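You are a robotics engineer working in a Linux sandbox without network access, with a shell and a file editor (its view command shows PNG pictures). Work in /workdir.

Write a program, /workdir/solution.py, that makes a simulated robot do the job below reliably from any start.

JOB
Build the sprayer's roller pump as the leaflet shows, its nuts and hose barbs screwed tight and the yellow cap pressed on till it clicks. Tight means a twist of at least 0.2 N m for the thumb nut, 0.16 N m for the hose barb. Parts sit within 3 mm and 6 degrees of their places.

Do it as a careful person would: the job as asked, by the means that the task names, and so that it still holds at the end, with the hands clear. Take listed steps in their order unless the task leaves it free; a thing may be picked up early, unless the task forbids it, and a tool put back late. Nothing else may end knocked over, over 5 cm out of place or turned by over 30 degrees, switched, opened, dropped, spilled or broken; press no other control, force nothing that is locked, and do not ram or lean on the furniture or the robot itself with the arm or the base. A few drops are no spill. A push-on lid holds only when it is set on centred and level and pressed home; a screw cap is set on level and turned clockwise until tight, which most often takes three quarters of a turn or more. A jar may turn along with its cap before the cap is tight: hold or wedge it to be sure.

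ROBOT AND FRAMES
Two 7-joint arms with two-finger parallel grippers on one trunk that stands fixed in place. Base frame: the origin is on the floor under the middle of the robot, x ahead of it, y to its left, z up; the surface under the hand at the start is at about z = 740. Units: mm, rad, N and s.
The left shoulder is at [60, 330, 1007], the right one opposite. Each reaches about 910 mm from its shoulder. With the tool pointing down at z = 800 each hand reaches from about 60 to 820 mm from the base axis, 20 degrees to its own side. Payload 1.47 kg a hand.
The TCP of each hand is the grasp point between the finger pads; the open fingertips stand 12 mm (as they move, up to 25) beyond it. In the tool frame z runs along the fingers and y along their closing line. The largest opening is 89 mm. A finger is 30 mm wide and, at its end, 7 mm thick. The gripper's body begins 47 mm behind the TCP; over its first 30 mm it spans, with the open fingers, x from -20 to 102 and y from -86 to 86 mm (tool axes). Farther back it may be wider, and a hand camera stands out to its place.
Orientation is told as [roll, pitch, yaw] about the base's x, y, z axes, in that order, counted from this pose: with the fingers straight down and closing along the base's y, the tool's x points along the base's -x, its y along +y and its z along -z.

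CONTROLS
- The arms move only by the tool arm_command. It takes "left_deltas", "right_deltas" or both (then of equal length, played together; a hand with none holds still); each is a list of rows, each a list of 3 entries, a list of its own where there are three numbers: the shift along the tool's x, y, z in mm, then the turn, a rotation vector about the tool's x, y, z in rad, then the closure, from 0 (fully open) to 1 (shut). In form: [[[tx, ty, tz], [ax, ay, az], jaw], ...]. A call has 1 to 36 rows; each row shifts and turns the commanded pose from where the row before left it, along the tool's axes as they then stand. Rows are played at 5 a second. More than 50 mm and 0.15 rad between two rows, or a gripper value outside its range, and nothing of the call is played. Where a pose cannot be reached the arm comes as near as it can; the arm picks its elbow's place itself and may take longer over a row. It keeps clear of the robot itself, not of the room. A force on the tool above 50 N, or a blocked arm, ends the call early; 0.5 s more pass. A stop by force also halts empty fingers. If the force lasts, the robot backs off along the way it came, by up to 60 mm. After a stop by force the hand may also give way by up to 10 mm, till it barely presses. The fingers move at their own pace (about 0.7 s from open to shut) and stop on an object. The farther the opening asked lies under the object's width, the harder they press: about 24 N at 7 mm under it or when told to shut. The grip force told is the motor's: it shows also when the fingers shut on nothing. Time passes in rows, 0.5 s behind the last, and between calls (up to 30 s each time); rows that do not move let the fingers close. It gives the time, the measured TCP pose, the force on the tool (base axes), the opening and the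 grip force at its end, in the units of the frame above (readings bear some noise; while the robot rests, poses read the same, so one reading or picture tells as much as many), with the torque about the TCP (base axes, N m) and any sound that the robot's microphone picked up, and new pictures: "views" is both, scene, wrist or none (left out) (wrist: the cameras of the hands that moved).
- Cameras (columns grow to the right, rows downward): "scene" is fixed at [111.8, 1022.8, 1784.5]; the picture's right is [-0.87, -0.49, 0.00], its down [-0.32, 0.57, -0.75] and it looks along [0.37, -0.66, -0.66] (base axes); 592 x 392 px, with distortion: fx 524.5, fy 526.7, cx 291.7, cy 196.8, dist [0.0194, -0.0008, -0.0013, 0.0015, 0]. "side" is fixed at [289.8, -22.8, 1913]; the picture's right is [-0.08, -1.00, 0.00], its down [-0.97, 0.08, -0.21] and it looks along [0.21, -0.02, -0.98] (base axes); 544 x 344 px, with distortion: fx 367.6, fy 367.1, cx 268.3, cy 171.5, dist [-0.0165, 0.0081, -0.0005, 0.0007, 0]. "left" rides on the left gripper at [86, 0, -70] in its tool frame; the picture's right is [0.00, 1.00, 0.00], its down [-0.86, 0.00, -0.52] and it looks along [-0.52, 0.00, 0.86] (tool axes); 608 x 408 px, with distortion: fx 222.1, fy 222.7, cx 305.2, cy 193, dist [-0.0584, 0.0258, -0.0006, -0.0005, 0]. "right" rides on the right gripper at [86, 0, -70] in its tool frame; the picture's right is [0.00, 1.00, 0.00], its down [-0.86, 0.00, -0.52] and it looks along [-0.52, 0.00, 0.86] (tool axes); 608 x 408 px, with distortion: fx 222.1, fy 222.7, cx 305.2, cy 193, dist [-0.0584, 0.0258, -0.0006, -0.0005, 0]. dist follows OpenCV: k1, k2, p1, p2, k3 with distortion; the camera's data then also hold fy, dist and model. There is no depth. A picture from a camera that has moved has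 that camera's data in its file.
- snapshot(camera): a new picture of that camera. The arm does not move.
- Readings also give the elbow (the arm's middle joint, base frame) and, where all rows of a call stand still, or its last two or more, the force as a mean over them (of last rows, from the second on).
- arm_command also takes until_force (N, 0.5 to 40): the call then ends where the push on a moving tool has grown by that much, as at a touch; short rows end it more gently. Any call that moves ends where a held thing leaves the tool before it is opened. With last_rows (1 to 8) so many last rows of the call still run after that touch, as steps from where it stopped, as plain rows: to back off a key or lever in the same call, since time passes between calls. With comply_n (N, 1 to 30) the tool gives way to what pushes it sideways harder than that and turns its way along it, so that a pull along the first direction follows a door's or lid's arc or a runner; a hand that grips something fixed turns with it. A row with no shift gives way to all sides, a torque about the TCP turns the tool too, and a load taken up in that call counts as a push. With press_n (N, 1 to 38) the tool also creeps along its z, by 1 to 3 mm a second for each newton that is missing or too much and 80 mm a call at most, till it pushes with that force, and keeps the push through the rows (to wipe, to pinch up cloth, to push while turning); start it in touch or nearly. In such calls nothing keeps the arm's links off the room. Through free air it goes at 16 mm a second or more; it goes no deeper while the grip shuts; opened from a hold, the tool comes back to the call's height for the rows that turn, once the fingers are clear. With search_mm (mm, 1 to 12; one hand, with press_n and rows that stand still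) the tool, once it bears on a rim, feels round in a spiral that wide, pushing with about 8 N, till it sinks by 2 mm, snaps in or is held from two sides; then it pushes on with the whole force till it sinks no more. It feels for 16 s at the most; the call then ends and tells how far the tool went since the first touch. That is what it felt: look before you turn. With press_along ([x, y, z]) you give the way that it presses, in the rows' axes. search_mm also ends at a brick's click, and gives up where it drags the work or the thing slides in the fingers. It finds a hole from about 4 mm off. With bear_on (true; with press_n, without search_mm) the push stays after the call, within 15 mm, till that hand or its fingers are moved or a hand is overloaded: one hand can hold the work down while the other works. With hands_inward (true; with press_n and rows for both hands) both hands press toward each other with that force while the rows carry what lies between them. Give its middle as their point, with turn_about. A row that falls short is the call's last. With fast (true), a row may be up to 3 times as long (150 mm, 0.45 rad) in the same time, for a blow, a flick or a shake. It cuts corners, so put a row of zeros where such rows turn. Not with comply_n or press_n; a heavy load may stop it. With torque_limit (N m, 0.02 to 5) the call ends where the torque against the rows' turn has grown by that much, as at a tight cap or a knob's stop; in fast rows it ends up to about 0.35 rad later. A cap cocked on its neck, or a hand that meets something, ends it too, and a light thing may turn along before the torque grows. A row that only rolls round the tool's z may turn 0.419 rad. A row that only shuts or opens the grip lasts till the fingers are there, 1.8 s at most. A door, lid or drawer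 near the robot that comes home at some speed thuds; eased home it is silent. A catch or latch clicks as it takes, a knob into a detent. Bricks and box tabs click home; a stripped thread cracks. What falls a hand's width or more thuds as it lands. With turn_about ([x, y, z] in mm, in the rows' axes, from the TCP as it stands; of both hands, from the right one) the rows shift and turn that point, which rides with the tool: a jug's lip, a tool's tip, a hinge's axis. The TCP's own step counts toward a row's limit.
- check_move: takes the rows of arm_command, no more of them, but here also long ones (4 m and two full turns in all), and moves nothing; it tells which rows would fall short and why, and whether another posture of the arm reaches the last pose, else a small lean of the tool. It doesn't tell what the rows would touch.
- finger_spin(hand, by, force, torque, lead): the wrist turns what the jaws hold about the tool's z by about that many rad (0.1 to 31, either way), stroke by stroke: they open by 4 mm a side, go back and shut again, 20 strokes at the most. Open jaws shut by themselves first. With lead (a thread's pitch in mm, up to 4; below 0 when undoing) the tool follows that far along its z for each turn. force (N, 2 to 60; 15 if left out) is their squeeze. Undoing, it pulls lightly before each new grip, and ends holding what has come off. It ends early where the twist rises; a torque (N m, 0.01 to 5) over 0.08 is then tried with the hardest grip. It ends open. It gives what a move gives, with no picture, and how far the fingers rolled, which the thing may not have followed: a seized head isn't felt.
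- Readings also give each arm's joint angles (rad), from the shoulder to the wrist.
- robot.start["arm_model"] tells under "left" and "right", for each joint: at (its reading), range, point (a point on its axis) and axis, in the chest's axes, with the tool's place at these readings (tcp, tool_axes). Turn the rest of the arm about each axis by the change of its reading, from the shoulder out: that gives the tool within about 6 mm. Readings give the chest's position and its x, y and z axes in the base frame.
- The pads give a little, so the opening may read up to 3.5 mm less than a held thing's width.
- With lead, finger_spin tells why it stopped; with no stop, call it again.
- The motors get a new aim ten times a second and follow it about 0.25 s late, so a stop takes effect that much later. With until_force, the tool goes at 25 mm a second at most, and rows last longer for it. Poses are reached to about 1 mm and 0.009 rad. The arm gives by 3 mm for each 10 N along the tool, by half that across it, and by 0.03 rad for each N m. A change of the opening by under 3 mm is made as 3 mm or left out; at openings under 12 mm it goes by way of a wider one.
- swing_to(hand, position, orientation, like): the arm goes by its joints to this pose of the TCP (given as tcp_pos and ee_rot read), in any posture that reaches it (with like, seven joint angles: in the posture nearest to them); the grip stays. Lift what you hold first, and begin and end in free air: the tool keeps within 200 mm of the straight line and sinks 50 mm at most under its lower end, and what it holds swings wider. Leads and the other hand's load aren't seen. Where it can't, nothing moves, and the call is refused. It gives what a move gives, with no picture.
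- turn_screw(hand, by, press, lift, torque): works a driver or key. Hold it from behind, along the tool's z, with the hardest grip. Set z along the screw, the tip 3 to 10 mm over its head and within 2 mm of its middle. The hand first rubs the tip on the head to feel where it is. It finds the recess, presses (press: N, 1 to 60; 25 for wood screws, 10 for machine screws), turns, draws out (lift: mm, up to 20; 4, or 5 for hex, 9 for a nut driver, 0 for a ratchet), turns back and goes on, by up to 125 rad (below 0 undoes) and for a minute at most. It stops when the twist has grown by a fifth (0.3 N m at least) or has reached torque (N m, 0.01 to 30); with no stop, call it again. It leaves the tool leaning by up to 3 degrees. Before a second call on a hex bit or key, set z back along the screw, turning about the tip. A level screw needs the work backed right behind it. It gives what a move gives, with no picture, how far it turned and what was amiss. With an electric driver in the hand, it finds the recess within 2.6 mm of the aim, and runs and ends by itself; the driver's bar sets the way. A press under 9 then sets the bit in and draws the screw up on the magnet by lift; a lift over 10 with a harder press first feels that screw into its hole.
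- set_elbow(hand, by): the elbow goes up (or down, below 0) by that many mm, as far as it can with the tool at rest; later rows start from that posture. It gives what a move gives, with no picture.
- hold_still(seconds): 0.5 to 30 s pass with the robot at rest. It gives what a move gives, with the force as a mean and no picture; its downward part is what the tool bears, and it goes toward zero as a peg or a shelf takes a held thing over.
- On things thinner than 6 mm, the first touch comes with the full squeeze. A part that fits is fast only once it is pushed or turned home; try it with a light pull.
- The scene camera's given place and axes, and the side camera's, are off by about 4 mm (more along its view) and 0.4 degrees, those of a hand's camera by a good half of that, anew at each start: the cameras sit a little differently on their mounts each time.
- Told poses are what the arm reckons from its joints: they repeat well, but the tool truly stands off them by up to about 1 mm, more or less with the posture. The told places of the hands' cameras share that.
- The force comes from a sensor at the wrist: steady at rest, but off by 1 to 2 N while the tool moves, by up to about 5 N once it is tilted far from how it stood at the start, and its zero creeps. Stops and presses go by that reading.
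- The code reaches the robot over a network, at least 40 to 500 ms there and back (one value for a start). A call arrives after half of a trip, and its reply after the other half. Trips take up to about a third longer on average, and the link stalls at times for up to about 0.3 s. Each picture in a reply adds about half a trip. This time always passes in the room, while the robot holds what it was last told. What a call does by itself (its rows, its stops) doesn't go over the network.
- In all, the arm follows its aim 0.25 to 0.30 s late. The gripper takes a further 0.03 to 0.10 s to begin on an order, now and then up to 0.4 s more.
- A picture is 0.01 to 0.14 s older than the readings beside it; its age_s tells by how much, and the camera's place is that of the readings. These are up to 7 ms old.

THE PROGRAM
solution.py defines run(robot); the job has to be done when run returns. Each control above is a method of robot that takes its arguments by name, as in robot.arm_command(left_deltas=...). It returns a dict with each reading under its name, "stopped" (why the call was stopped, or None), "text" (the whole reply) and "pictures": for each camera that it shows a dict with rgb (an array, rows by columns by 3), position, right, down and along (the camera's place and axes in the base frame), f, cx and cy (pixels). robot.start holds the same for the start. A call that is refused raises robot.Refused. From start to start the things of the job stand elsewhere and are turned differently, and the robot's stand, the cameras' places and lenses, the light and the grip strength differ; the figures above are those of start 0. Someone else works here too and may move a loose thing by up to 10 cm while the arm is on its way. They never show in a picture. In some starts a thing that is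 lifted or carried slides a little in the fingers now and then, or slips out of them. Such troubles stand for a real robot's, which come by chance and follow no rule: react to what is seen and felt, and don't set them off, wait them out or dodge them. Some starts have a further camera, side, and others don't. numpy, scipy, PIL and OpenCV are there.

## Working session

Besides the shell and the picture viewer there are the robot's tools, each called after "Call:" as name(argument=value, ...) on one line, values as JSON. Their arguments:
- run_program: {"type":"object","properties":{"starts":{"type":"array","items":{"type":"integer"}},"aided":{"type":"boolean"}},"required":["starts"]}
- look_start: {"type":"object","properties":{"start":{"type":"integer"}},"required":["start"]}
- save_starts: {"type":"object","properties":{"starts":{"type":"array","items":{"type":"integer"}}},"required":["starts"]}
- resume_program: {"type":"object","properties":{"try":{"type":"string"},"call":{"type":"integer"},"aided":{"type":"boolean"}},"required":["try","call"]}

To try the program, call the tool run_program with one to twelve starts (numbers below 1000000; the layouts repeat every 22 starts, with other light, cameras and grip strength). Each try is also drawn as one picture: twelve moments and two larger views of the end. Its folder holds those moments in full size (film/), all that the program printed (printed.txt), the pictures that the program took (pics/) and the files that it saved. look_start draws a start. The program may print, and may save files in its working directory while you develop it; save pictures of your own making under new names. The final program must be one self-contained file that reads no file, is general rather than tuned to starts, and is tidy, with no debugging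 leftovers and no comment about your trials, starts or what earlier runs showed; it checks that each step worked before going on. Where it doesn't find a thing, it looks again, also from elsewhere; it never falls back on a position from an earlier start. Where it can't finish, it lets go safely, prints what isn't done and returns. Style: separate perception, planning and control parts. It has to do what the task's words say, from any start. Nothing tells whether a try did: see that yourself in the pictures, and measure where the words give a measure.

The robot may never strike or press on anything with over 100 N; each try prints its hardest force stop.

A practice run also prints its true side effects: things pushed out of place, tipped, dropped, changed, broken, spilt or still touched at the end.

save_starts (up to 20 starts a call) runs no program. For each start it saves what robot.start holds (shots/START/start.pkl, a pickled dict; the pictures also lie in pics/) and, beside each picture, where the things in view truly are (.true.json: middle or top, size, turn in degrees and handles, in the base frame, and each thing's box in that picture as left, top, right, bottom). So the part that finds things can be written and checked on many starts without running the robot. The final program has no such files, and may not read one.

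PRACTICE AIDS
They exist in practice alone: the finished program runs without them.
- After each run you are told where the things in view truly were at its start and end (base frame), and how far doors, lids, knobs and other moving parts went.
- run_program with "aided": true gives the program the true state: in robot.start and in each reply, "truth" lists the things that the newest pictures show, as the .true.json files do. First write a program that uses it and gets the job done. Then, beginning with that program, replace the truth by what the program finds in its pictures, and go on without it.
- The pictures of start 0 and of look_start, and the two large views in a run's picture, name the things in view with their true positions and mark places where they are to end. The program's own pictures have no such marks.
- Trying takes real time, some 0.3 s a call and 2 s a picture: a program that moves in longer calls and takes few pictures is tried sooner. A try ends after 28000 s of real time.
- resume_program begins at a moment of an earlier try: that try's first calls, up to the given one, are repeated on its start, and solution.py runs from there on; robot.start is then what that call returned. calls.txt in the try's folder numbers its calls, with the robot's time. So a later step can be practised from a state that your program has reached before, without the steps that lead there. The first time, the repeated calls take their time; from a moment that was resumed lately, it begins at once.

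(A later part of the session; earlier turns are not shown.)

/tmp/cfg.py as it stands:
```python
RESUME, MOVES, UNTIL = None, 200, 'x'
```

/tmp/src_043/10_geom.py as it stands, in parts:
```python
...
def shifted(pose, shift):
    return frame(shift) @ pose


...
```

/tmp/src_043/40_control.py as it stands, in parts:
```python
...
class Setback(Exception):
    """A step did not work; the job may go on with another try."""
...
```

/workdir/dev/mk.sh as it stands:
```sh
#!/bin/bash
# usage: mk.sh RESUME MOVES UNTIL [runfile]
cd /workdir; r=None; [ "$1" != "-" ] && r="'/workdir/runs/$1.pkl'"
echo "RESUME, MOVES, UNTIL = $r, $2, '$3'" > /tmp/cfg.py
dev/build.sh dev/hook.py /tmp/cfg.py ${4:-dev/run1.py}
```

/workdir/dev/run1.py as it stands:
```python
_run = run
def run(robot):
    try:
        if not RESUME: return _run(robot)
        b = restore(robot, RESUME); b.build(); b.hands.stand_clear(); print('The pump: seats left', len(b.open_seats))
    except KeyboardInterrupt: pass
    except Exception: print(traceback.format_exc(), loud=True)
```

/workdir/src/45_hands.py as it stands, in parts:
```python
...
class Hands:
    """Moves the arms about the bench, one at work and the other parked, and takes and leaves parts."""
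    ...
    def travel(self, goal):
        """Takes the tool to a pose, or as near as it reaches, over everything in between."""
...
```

```bash
cd /workdir; cat src/14_kinds.py src/20_view.py
```

```text
class Kind:
    """A kind of thing: its shape and colour, and the tilts at which it can rest on a level top.

    period is the turn about its axis after which it looks the same, 0 for a round thing.
    levels are the heights at which other things can rest on it.
    spots are (colour, points, weight): the points show in that colour, or do not if the weight is below 0.
    bores are the radii of the holes in its bottom and top, 0 for a closed end, where these tell it from a like thing.
    """

    def __init__(self, name, count, shape, colour, tilts=(0,), period=0.0, levels=(), two_ended=False, bores=()):
        self.name, self.count, self.shape, self.colour = name, count, shape, colour
        self.tilts, self.period, self.levels, self.two_ended = np.radians(tilts), period, levels, two_ended
        self.height, self.bores = float(shape.corners[:, 2].max()), bores
        self.spots = self.skin_spots()
        self.skin = np.vstack([np.linspace(*np.split(solid.corners(), 2), 9).reshape(-1, 3) for solid in shape.solids])

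    def rests(self):
        """Lists of rotations in which the thing can rest: one for each tilt and, if it leans, each quarter circle."""
        step = min(0.3, 9 / self.shape.reach)
        spins = np.linspace(0, self.period, int(np.ceil(self.period / step)) or 1, endpoint=False)
        for tilt in self.tilts:
            if tilt % np.pi == 0:
                yield [turn(Z * spin) @ turn(Y * tilt) for spin in spins]
                continue
            for yaws in np.split(np.arange(24) * np.pi / 12, 4)[2 * self.two_ended:]:
                yield [turn(Z * yaw) @ turn(Y * tilt) @ turn(Z * spin)
                       for yaw in yaws for spin in (spins if self.shape.reach > 50 else [0])]

    def skin_spots(self):
        """The thing's colour is to show just under its skin, and not a little way outside it."""
        depth = float(np.clip(self.shape.reach / 20, 1.5, 3))
        low, high = self.shape.corners.min(0) - 4 * depth, self.shape.corners.max(0) + 4 * depth
        points = np.random.default_rng(0).uniform(low, high, (6000, 3))
        distance = self.shape.distance(points) / depth
        count = int(np.clip(2.5 * self.shape.reach, 50, 150))
        return [(self.colour, points[(distance < -0.7) & (distance > -2)][:count], 1.5),
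                (self.colour, points[(distance > 1.5) & (distance < 3) & (points[:, 2] > 0)][:count], -0.6)]


PUMP = Kind('pump body', 1, BODY, 'red', period=np.pi, levels=(BASE_TOP,))
PUMP.spots = [('red', np.vstack([ring(14.5, PORT_TOP, 8, port) for port in PORTS]), 0.5),
              ('pale', ring(59, FACE, 24), 0.5),
              ('table', box(-72, 72, -127, 127, 0, 4).corners(), -0.3),
              ('table', box(-84, 84, -139, 139, 0, 4).corners(), 0.3)]
ROLLER_RACK = Kind('rack', 1, RACK, 'wood', period=np.pi, levels=(4.0, 15.0))
ROTOR_BLOCK = Kind('block', 1, BLOCK, 'wood', period=np.pi / 2, levels=(6.3, 24.3))
ROTOR = Kind('rotor', 1,
             Shape([SlottedDrum(41.5, STUB, 61.6, SLOTS, SLOT_RADIUS, 10.0), Tube(7.5, 0, 111, chamfer=1.5)]),
             'brown', tilts=(0, 25, 90), period=2 * np.pi / SLOTS)
ROLLER = Kind('roller', SLOTS, Shape([Tube(9.5, 0, 44, chamfer=1.2)]), 'pale', tilts=(0, 90), two_ended=True)
PLATE = Kind('end plate', 1,
             Shape([Tube(67.5, 0, PLATE_THICKNESS, 17.7), Tube(23.6, PLATE_THICKNESS - 1, BOSS_TOP, 17.7),
                    Tube(20, 0, POCKET_FLOOR, 8.0, plain=True)],
                   [circle_edge(8.0, POCKET_FLOOR)] + [circle_edge(4.6, PLATE_THICKNESS, stud) for stud in STUDS]),
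             'pale', period=np.pi / 2)
NUT = Kind('thumb nut', len(STUDS), Shape([Tube(7.8, 0, 11.5, 4.0), Tube(12.7, 11, 23, 4.0)]), 'yellow',
           tilts=(0, 66, 90, 180), bores=(4.0, 4.0))
SEAL = Kind('seal', 1, Shape([Tube(17.3, 0, 8, 7.6, chamfer=0.8)]), 'dark', two_ended=True)
BEARING = Kind('bearing', 1,
               Shape([Tube(17.5, 0, 11, 7.6)], [circle_edge(r, z) for r in (10.6, 14.7) for z in (0, 11)]),
               'shiny', two_ended=True)
BARB = Kind('hose barb', len(PORTS),
            Shape([Tube(9.2, 0, 12), Prism(ring(15.4, 0, 6, phase=np.pi / 6), 11.4, 24.6), Tube(9.4, 24, 52)],
                  [circle_edge(6.3, z) for z in (0, 52)]),
            'dark', tilts=(0, 97.4), period=np.pi / 3)
CAP = Kind('cap', 1, Shape([Tube(12.2, 0, 21.5, chamfer=1.2)], [circle_edge(7.8, 0)]), 'yellow',
           tilts=(0, 90, 180), bores=(7.8, 0.0))
ROTOR_TEETH = np.vstack([ring(r, z, SLOTS, phase=np.pi / SLOTS) for r in (18, 28, 38) for z in (22, 58)])
ROTOR.spots[0] = ('brown', ROTOR_TEETH, 1.0)
ROTOR.spots.append(('grey', np.vstack([ring(3, z, 3) for z in (85, 97, 108)]), 1.0))
PLATE.spots.append(('pale', STUDS + 0.7 * PLATE_THICKNESS * Z, -0.4))
TENT = Kind('leaflet', 1, LEAFLET, 'pale')
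LARGE_PARTS, SMALL_PARTS = (ROTOR, PLATE), (ROLLER, NUT, CAP, BEARING, BARB, SEAL)
SHAFT_TOP = FLOOR - STUB + ROTOR.height

# Parts that sink in are known by a circle of some colour and radius on their end face.
END_FACES = {ROLLER: ('pale', 3.5), SEAL: ('dark', 12.5), BEARING: ('orange', 12.6)}

# Against the pump's bare metal, some parts stand out by other colours than on the table.
SPOTS_ON_PUMP = {ROLLER: [('ivory', points, weight) for _, points, weight in ROLLER.spots],
                 BEARING: [('orange', ring(12.6, BEARING.height, 16), 1.5), ('orange', ring(17, 5, 16), -0.6),
                           ('orange', ring(4, BEARING.height, 6), -0.6)]}


class Thing:
    """A thing of some kind at a pose."""

    def __init__(self, kind, pose):
        self.kind, self.pose = kind, pose

    @property
    def middle(self):
        return apply(self.pose, self.kind.shape.middle)

    @property
    def axis(self):
        return self.pose[:3, 2]

    @property
    def corners(self):
        return apply(self.pose, self.kind.shape.corners)

    def base_down(self):
        """The same thing, with the lower of two like ends counted as its base."""
        flipped = self.kind.two_ended and self.axis[2] < 0
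        return Thing(self.kind, self.pose @ frame(self.kind.height * Z, turn(X * np.pi))) if flipped else self

    def rest_at(self, pose):
        """Takes a pose, lowered onto the table."""
        resting = Thing(self.kind, pose).base_down()
        self.pose = shifted(resting.pose, (TABLE - resting.corners[:, 2].min()) * Z)

    def other_rests(self):
        """The thing in the same place, tipped into the other ways in which it might rest."""
        across = unit(np.cross(Z, self.axis)) if abs(self.axis[2]) < 0.99 else X
        tilts = [tilt * side for tilt in self.kind.tilts for side in (1, -1)[:1 + (0 < tilt < np.pi)]]
        for tilt in tilts:
            if abs(tilt - tilt_of(self.pose)) > 0.2 and (np.sin(tilt) ** 2 > 0.5) == (abs(self.axis[2]) < 0.7):
                other = Thing(self.kind, turned(self.pose, across * (tilt - tilt_of(self.pose)), self.middle))
                other.pose = shifted(other.pose, (self.corners[:, 2].min() - other.corners[:, 2].min()) * Z)
                yield other

    def slid(self):
        """A lying thing, slid some way along its length to either side."""
        way = unit(self.axis * [1, 1, 0]) * self.kind.height
        return [Thing(self.kind, shifted(self.pose, share * way)) for share in (-0.4, -0.2, 0.2, 0.4)
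                if abs(self.axis[2]) < 0.5]

    def distance(self, points):
        return self.kind.shape.distance(apply(inverse(self.pose), points))

    def hides(self, points, eye):
        back = inverse(self.pose)
        return self.kind.shape.hides(apply(back, points), apply(back, eye))


# ======================================================================================================================
# Perception
# ======================================================================================================================

TABLE_COLOUR = np.array([92.0, 118.0, 102.0])
DOUBTFUL, PERCHED, LIKELY, SURE = 0.7, 0.75, 0.98, 1.15
FAILED_FITS = (ValueError, cv2.error)  # raised where pictures show too little to work on
MOUNT_SPREAD = np.array([2.5, 2.5, 2.5, 0.005, 0.005, 0.005])

# Tests on a pixel's redness log(R/G), blueness log(B/G) and brightness (the table's is 1), after white balance.
COLOURS = {
    'table': lambda red, blue, light: red < -0.125,
    'pale': lambda red, blue, light: ((red > -0.125) & (red < 0.125 - 0.2 * blue) & (blue > -0.28 - 0.7 * red)
                                      & (light > np.clip(0.9 + 1.5 * blue - red, 0.5, 0.78))),
    'ivory': lambda red, blue, light: (red > -0.125) & (red < 0.15) & (blue < 0.01) & (blue > -0.3) & (light > 0.8),
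    'dark': lambda red, blue, light: (red > -0.125) & (red < 0.2) & (blue > -0.3) & (light < 0.82),
    'yellow': lambda red, blue, light: (red > -0.1) & (blue < -0.27) & (blue < -0.13 - 1.7 * red) & (light > 0.3),
    'wood': lambda red, blue, light: (red > 0.11) & (blue < -0.08) & (blue > -0.13 - 1.7 * red) & (light > 0.8),
    'brown': lambda red, blue, light: (red > 0.08) & (blue < 0.2 - 0.55 * red) & (light < 1.05),
    'grey': lambda red, blue, light: abs(red) < 0.125,
    'shiny': lambda red, blue, light: (red > -0.1) & (blue > -0.15 - 0.9 * red) & (light > 0.7),
    'orange': lambda red, blue, light: (red > 0.25) & (blue < -0.3 * red) & (blue > -0.13 - 1.7 * red),
    'red': lambda red, blue, light: (red > 0.5) & (blue > -0.3),
}


class Camera:
    """A hand's camera: its pose in the tool frame, as told and as now known, and its last known colour balance."""

    def __init__(self, picture, tool):
        axes = np.column_stack([picture['right'], picture['down'], picture['along']])
        self.told_mount = inverse(tool) @ frame(picture['position'], Rotation.from_matrix(axes).as_matrix())
        self.mount, self.gain = self.told_mount, np.ones(3)

    def balance(self, rgb):
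        """Sets the gains that give the table its known colour, if enough of it shows."""
        pixels = rgb[::2, ::2].reshape(-1, 3) + 1.0
        pixels = pixels[pixels[:, 1] > 35]
        green = np.log(pixels[:, 1] / pixels[:, 0]) + 0.5 * np.log(pixels[:, 1] / pixels[:, 2])
        greenest = np.sort(green)[-1000:].min(initial=1)
        if greenest > 0.15:
            self.gain = TABLE_COLOUR / np.median(pixels[green > greenest - 0.15], axis=0)


class View:
    """One picture of a hand's camera, rid of its distortion."""

    def __init__(self, picture, camera, tool, width):
        self.camera, self.tool, self.width = camera, tool, width
        self.lens = np.array([[picture['f'], 0, picture['cx']], [0, picture['fy'], picture['cy']], [0, 0, 1]])
        self.size = picture['rgb'].shape[1::-1]
        camera.balance(picture['rgb'])
        source, _ = cv2.initUndistortRectifyMap(self.lens, np.asarray(picture['dist'], float), None, self.lens,
                                                self.size, cv2.CV_32FC2)
        image = cv2.remap((picture['rgb'] * camera.gain).astype(np.float32), source, None, cv2.INTER_CUBIC)
        self.image = cv2.GaussianBlur(image, (0, 0), 0.6)
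        self.inside = ((source > 0) & (source < np.subtract(self.size, 1))).all(axis=2)
        self.remount()

    def remount(self):
        """Takes over the camera's place on its mount as now known."""
        self.pose = self.tool @ self.camera.mount
        self.eye = self.pose[:3, 3]
        self.matrix = self.lens @ inverse(self.pose)[:3]
        covered = (~self.inside).astype(np.uint8)
        for solid in gripper(round(self.width)).solids[:6]:
            cv2.fillConvexPoly(covered, self.silhouette(apply(self.tool @ GRIPPER_IN_TOOL, solid.corners())), 1)
        covered[int(0.86 * self.size[1]):] = 1
        covered[0] = covered[:, 0] = covered[:, -1] = 1
        self.clear = cv2.dilate(covered, np.ones((7, 7), np.uint8)) == 0
        self.masks = {}

    def project(self, points):
        seen = points @ self.matrix[:, :3].T + self.matrix[:, 3]
        return seen[..., :2] / np.maximum(seen[..., 2:], 1)

    def silhouette(self, points):
        return cv2.convexHull(self.project(points).round().clip(-5000, 5000).astype(np.int32))

    def places(self, points):
        """Where points fall in the flattened picture; points outside it fall on its border."""
        u, v, w = self.matrix[:, :3] @ points.reshape(-1, 3).T + self.matrix[:, 3:]
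        w = np.maximum(w, 1)
        columns = np.minimum(np.maximum(u / w + 0.5, 0), self.size[0] - 1).astype(np.int32)
        rows = np.minimum(np.maximum(v / w + 0.5, 0), self.size[1] - 1).astype(np.int32)
        return (rows * self.size[0] + columns).reshape(points.shape[:-1])

    def rays(self, pixels):
        flat = (np.asarray(pixels, float) - self.lens[:2, 2]) / np.diag(self.lens)[:2]
        return unit(np.concatenate([flat, np.ones_like(flat[..., :1])], axis=-1)) @ self.pose[:3, :3].T

    def at_height(self, pixels, z):
        rays = self.rays(pixels)
        return self.eye + rays * (z - self.eye[2]) / np.minimum(rays[..., 2:], -0.05)

    def mask(self, colour):
        if colour not in self.masks:
            r, g, b = cv2.split(np.maximum(self.image, 0) + 2)
            self.masks[colour] = COLOURS[colour](np.log(r / g), np.log(b / g), g / TABLE_COLOUR[1]) & self.clear
        return self.masks[colour]

    def sees(self, points, others=()):
        """Which points show in the picture, covered neither by the gripper nor by other things."""
        seen = self.clear.take(self.places(points))
        for other in others:
            if seen.any():
                seen[seen] = ~other.hides(points[seen], self.eye)
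        return seen

    def nearest_edges(self, pixels, normals, span):
        """Offsets (px) along the normals to the picture's nearest strong edges, and the strengths of these."""
        offsets = np.arange(-round(2 * span) - 2, round(2 * span) + 3) / 2
        profile = 0
        for side in (-1, 0, 1):
            line = (pixels + side * normals[:, ::-1] * [-1, 1])[:, None] + normals[:, None] * offsets[:, None]
            profile = profile + cv2.remap(self.image, line.astype(np.float32), None, cv2.INTER_CUBIC) / 3
        slope = norm(profile[:, 2:] - profile[:, :-2])
        before, here, after = slope[:, :-2], slope[:, 1:-1], slope[:, 2:]
        offsets = offsets[2:-2]
        merit = np.where((here > before) & (here >= after), np.sqrt(here) * np.exp(-(offsets / span) ** 2 / 0.72), 0)
        best = np.arange(len(pixels)), merit.argmax(axis=1)
        bend = np.minimum(before[best] - 2 * here[best] + after[best], -1e-6)
        fine = np.clip(0.25 * (before[best] - after[best]) / bend, -0.5, 0.5)
        in_shade = np.maximum(1, np.sqrt(200 / (norm(profile[:, 2:-2][best]) + 20)))
        return offsets[best[1]] + fine, np.where(merit[best] > 0, here[best] * in_shade, 0)


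def in_the_way(thing, others, eye):
    """The other things that come near the line of sight to a thing."""
    middle = thing.middle
    length = norm(eye - middle)
    toward = (eye - middle) / length
    near = []
    for other in others:
        away = other.middle - middle
< truncated lines 274-340 >
...not rows:
            return 0.0
        rows, misses, weights = np.vstack(rows), np.concatenate(misses), np.concatenate(weights)
        step = np.zeros(size)
        for _ in range(6):
            trust = weights / (1 + ((misses - rows @ step) / (0.25 * span)) ** 2)
            step = np.linalg.solve(rows.T @ (rows * trust[:, None]) + stiffness,
                                   rows.T @ (trust * misses) - stiffness @ moved)
        moved += step
        for thing, own in zip(things, step.reshape(-1, 6)):
            thing.pose = shifted(turned(thing.pose, own[3:], thing.middle), own[:3])
        if camera:
            camera.mount = camera.mount @ frame(step[-6:-3], turn(step[-3:]))
            for view in views:
                view.remount()
        borne_out = float(np.mean(weights * (abs(misses - rows @ step) < 0.9)))
    return borne_out


def colour_share(colour, points, views, others=()):
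    """For each point, the share of the views in which it shows in this colour."""
    hits, counts = np.zeros((2, *points.shape[:-1]))
    for view in views:
        places = view.places(points)
        seen = view.sees(points[0], others)[None] if others else view.clear.take(places)
        hits, counts = hits + (seen & view.mask(colour).take(places)), counts + seen
    return (hits + 0.005) / (counts + 0.01)


def likeness(spots, poses, views, others=()):
    """How well poses agree with the pictures' colours, 1 at best. A single pose may have others in front of it."""
    score = 1.0
    for colour, points, weight in spots:
        points = points @ poses[:, :3, :3].transpose(0, 2, 1) + poses[:, None, :3, 3]
        share = colour_share(colour, points, views, others)
        score = score - abs(weight) * (1 - share if weight > 0 else share ** 3).mean(axis=1)
    return score


def wrong_ends(thing, views):
    """How strongly the views show a hole where the thing has a closed end, or none where it has one: 0 to 1."""
    wrong, weights, radius = 0.0, 0.1, max(thing.kind.bores, default=0)
    for bore, z, outward in zip(thing.kind.bores, (0, thing.kind.height), (-1, 1)):
        inner, rim = (apply(thing.pose, ring(r, z, 8)) for r in (0.5 * radius, radius + 2))
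        for view in views:
            weight = max(0.0, outward * unit(view.eye - rim.mean(axis=0)) @ thing.axis - 0.3) * view.sees(rim).all()
            darkest, around = (view.image[..., 1].take(view.places(points)) for points in (inner, rim))
            hollow = darkest.min() < 0.7 * np.median(around)
            wrong, weights = wrong + weight * (hollow != (bore > 0)), weights + weight
    return wrong / weights


def examine(thing, views, others, place=6.0):
    """Fits a resting thing to the views. Returns how well its edges, and how well its colours, are borne out."""
    edges = fit([thing], resting_spread(thing, place), views, others)
    tall = [other for other in others if other.kind.height > 50]
    return edges - 0.4 * wrong_ends(thing, views), likeness(thing.kind.spots, thing.pose[None], views, tall)[0]


def bright_disc(centre, radius, view, others):
    """The middle of a bright level disc within a few mm of a point; None if too little of its rim shows."""
    spokes = ring(1, 0, 36)
    spokes = spokes[view.sees(centre + (radius + 1) * spokes + 2 * Z, others)]
    if len(spokes) < 24:
        return None
    centres = centre + np.array([(x, y, 0) for x, y in itertools.product(np.linspace(-4.5, 4.5, 37), repeat=2)])
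    inner, outer = (cv2.remap(view.image[..., 1], view.project(centres[:, None] + r * spokes).astype(np.float32), None,
                              cv2.INTER_LINEAR) for r in (radius - 0.6, radius + 0.6))
    return centres[(inner - outer).mean(axis=1).argmax()]


def best_views(point, views, others, count=5):
    """The views that show a point from nearest and steepest."""
    around = point + np.vstack([ring(8, 0, 4), [[0, 0, 0]]])
    clear = [view for view in views if view.sees(around, others).sum() >= 4]
    return sorted(clear, key=lambda view: norm(view.eye - point) / unit(view.eye - point)[2] ** 2)[:count]


def blobs(colour, view, reach, explained=None):
    """The middles of patches of a colour that may be things of some reach.

    With a list of things that explain some of the picture, these are left out and long patches are halved.
    """
    mask = view.mask(colour).astype(np.uint8)
    for thing in explained or []:
        cv2.fillConvexPoly(mask, view.silhouette(thing.corners), 0)
    mask = cv2.morphologyEx(mask, cv2.MORPH_OPEN, np.ones((2 if explained is None else 4,) * 2, np.uint8))
    if colour == 'red':
        mask = cv2.morphologyEx(mask, cv2.MORPH_CLOSE, np.ones((31, 31), np.uint8))
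    _, labels, stats, middles = cv2.connectedComponentsWithStats(mask)
    for label in 1 + np.flatnonzero(stats[1:, cv2.CC_STAT_AREA] > 15):
        a, b, c = view.at_height(middles[label] + np.array([[0, 0], [1, 0], [0, 1]]), TABLE + 15)
        size = stats[label, cv2.CC_STAT_AREA] * norm(np.cross(b - a, c - a)) / reach ** 2
        if explained is not None and 2 < size < 8:
            pixels = np.argwhere(labels == label)[:, ::-1]
            along = (pixels - middles[label]) @ np.linalg.eigh(np.cov(pixels.T))[1][:, 1]
            yield from (pixels[side * along > 0].mean(axis=0) for side in (-1, 1))
        elif 0.15 < size < 4:
            yield middles[label]


def levels_under(point, fixtures):
    """The heights at which something may rest near a point."""
    levels = [TABLE]
    for fixture in fixtures:
        if fixture.distance(np.array([[point[0], point[1], TABLE + 1]]))[0] < 20:
            levels += [TABLE + level for level in fixture.kind.levels]
    return levels


def guess_rest(kind, rotations, level, view, pixel, views):
    """The resting thing of a kind, near a pixel's line of sight, that agrees best with the views; and its likeness."""
    poses = []
    for rotation in rotations:
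        middle = rotation @ kind.spots[0][1].mean(axis=0)
        lift = level - (kind.shape.corners @ rotation[2]).min()
        poses.append(frame(view.at_height(pixel, lift + middle[2]) - middle, rotation))
    poses = np.array(poses)
    for stage, step in enumerate(np.geomspace(max(6, kind.shape.reach / 5), 1.5, 3 + int(kind.shape.reach / 50))):
        poses = np.repeat(poses, 9, axis=0)
        poses[:, :2, 3] += np.tile(list(itertools.product((-step, 0, step), repeat=2)), (len(poses) // 9, 1))
        scores = likeness(kind.spots, poses, views)
        poses = poses[np.argsort(-scores)[:max(60 >> stage, 8)]]
    return Thing(kind, poses[0]), float(scores.max())


def overlap(thing, others):
    """The greatest share of a thing that lies inside one of the others."""
    inner = apply(thing.pose, thing.kind.spots[0][1])
    return max((np.mean(other.distance(inner) < -1.5) for other in others), default=0.0)


def apart(thing, others):
    return overlap(thing, others) <= 0.1


def borne(thing, others):
    """Whether the table or another thing lies right under the thing's lowest points."""
    corners = thing.corners
    lowest = corners[corners[:, 2] < corners[:, 2].min() + 1]
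    return lowest[0, 2] < TABLE + 2 or any(other.distance(lowest.mean(axis=0)) < 3 for other in others)


def anywhere(point):
    return 230 < point[0] < 1000 and abs(point[1]) < 900


def recognise(kinds, view, pixel, views, others):
    """The resting thing of one of the kinds that best explains the views near a pixel's line of sight; its score."""
    levels = levels_under(view.at_height(pixel, TABLE + 20), others)
    guesses = [guess_rest(kind, rotations, level, view, pixel, views[:4])
               for kind in kinds for rotations in kind.rests() for level in levels]
    guesses = [(thing, score) for thing, score in guesses if borne(thing, others) and apart(thing, others)]
    least = max([0.5] + [score for _, score in guesses]) - 0.3
    scores = {thing: examine(thing, views, others) for thing, score in guesses if score > least}
    if not scores:
        return None, 0.0

    def merit(thing):
        return scores[thing][0] + scores[thing][1] / 2

    best = max(scores, key=merit)
    if scores[best][0] < 0.6 and sum(scores[best]) > DOUBTFUL:
        scores.update({thing: examine(thing, views, others) for thing in best.slid() if apart(thing, others)})
        best = max(scores, key=merit)
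    return best, sum(scores[best])


def detect(kinds, views, known, trust=anywhere, enough=1):
    """Finds resting things of some kinds that share a colour. Returns them with their scores, the surest first.

    trust tells for a point how much a find there counts, from 0 to 1.
    If the patches of that colour do not yield enough, it goes on to what is left of them, for things may touch.
    """
    colour, reach = kinds[0].colour, max(kind.shape.reach for kind in kinds)
    found, sure = [], []
    for leftovers in (False, True):
        explained = [thing for thing in known + sure if thing.kind.colour == colour] if leftovers else None
        seeds = [(view, pixel) for view in views if len(sure) < enough
                 for pixel in blobs(colour, view, reach, explained)]
        tried = []
        for view, pixel in sorted(seeds, key=lambda seed: seed[0].rays(seed[1])[2]):
            spot, others = view.at_height(pixel, TABLE + 20), known + sure
            if len(sure) == enough or not trust(spot) or sum(norm(spot - other) < 0.5 * reach for other in tried) > 1:
                continue
            if any(other.hides(spot[None] - 10 * unit(view.eye - spot), view.eye)[0]
                   for other in others if other.kind.colour == colour or other.kind.height > 30):
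                continue
            tried.append(spot)
            witnesses = best_views(spot, views, known) or [view]
            thing, score = recognise(kinds, view, pixel, witnesses, others)
            score *= trust(thing.middle) if thing else 0
            if score > DOUBTFUL:
                found.append((score if len(witnesses) > 1 else min(score, LIKELY), thing))
                sure += [thing] * int(found[-1][0] > SURE)
    distinct = []
    for score, thing in sorted(found, key=lambda pair: -pair[0]):
        if apart(thing, [other for _, other in distinct]):
            distinct.append((score, thing))
    return distinct


def perched_pose(kind, pump, views, others, random):
    """The pose over the pump, at any tilt, that agrees best with the views' colours: a narrowing random search."""
    zone = (-70, -105, FACE - 10), (70, 105, FACE + 55)
    middles, turns = random.uniform(*zone, (12000, 3)), Rotation.from_rotvec(np.zeros((12000, 3)))
    for step in (8, 8, 6, 4, 3, 2, 1.4, 1, 0):
        poses = np.tile(np.eye(4), (len(middles), 1, 1))
        poses[:, :3, :3], poses[:, :3, 3] = turns.as_matrix(), middles - turns.apply(kind.shape.middle)
        scores = likeness(SPOTS_ON_PUMP.get(kind, kind.spots), pump.pose @ poses, views)
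        for other in (other for other in others if other.kind.colour == kind.colour):
            scores -= other.distance(apply(pump.pose, middles)) < 5
        best = np.repeat(np.argsort(-scores)[:50], 80)
        middles = np.clip(middles[best] + random.normal(0, step / 2, (len(best), 3)), *zone)
        turns = Rotation.from_rotvec(random.normal(0, step / 10, (len(best), 3))) * turns[best]
    return pump.pose @ poses[best[0]]


def find_perched(kind, places, pump, views, others):
    """The thing that best explains the views if it rests on top of the pump or at one of the places; its score."""
    random, scores = np.random.default_rng(), {}

    def weigh(pose, spin):
        thing = Thing(kind, turned(pose, spin, apply(pose, kind.shape.middle)))
        edges = [fit([thing], np.diag([3, 3, 3, 0.2, 0.2, 0.2]) ** 2, views, others) for _ in range(2)][-1]
        colours = likeness(SPOTS_ON_PUMP.get(kind, kind.spots), thing.pose[None], views)[0]
        scores[thing] = edges - 0.4 * wrong_ends(thing, views) + colours / 2 - 2 * overlap(thing, others)

    guess = perched_pose(kind, pump, views, others, random)
    for spin in np.array([0 * X, 2 * X, X, -X, Y, -Y]) * np.pi / 2:
        weigh(guess, guess[:3, :3] @ spin)
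    for place, spin in itertools.product(places, np.unique(kind.period * np.arange(3) / 3)):
        weigh(place, spin * Z)
    for _ in range(15):
        weigh(max(scores, key=scores.get).pose, random.normal(0, 0.25, 3))
    best = max(scores, key=scores.get)
    return best.base_down(), scores[best]


class Bench:
    """The table top as far as the views show it, with the leaflet and whatever else stands about on it."""

    PITCH, CORNER = 5.0, np.array([150.0, -950.0, TABLE])

    def __init__(self, views):
        self.cells = self.grid(190, 400) + self.CORNER
        bare = np.any([view.mask('table').take(view.places(self.cells)) for view in views], axis=0)
        labels, _ = ndimage.label(ndimage.binary_opening(bare, iterations=2))
        top = self.cells[labels == 1 + np.bincount(labels.ravel(), minlength=2)[1:].argmax()]
        self.top = Prism(cv2.convexHull(top[:, :2].astype(np.float32))[:, 0], -1e4, 1e4)
        self.covered = ~bare & (self.top.distance(self.cells) < 0)

    def grid(self, *counts):
        return np.moveaxis(np.indices((*counts, 1)), 0, -1)[:, :, 0] * self.PITCH

    def holds(self, points, margin=10):
        return self.top.distance(np.asarray(points)) < -margin

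    def leaflet(self):
        """The leaflet is known by its foot edge, with covered table behind it and bare table before and beside it."""
        half, finds = LEAFLET_WIDTH / 2 - self.PITCH, []
        for yaw in np.radians(np.arange(-45, 46)):
            local = (self.grid(101, 101) - [50 * self.PITCH, 50 * self.PITCH, 0]) @ turn(Z * yaw)
            under = box(0, 40, -half, half, -1, 1).distance(local) < 0
            around = (box(-25, 40, -half - 25, half + 25, -1, 1).distance(local) < 0) & ~under
            scores = cv2.filter2D(self.covered.astype(np.float32), -1, under / under.sum() - around / around.sum())
            finds.append((scores.max(), yaw, self.cells.reshape(-1, 3)[scores.argmax()]))
        score, yaw, place = max(finds, key=lambda find: find[0])
        return [Thing(TENT, frame(place - 2 * heading(yaw), turn(Z * yaw)) @ LEAFLET_STANDING)] * int(score > 0.6)

    def clutter(self, known):
        """Columns over the wider patches of covered table that no known thing explains."""
        unexplained = self.covered.copy()
        for thing in known:
            shadow = Prism(cv2.convexHull(thing.corners[:, :2].astype(np.float32))[:, 0], -1e4, 1e4)
            unexplained[unexplained] = shadow.distance(self.cells[unexplained]) > (90 if thing.kind is TENT else 15)
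        labels, count = ndimage.label(ndimage.binary_opening(unexplained, np.ones((9, 9))))
        plans = [cv2.convexHull(self.cells[labels == 1 + k, :2].astype(np.float32))[:, 0] for k in range(count)]
        return [Thing(Kind('clutter', 1, Shape([Prism(plan, 0, 200)]), 'pale'), frame(TABLE * Z)) for plan in plans]
```

```bash
cd /workdir; cat > dev/x11.py <<'E'
FAILS = dict(n=4)
_set_down = Hands.set_down
def set_down(H, release):
    if FAILS['n']:
        FAILS['n'] -= 1; H.travel(shifted(release, 70 * Z)); raise Setback('SABOTAGED set down')
    _set_down(H, release)
Hands.set_down = set_down
E
dev/mk.sh - 200 x "dev/run1.py dev/x9.py dev/x11.py"; ls dev/worlds | head -3
```

```text
2432 solution.py
0.pkl
1.pkl
10.pkl
```

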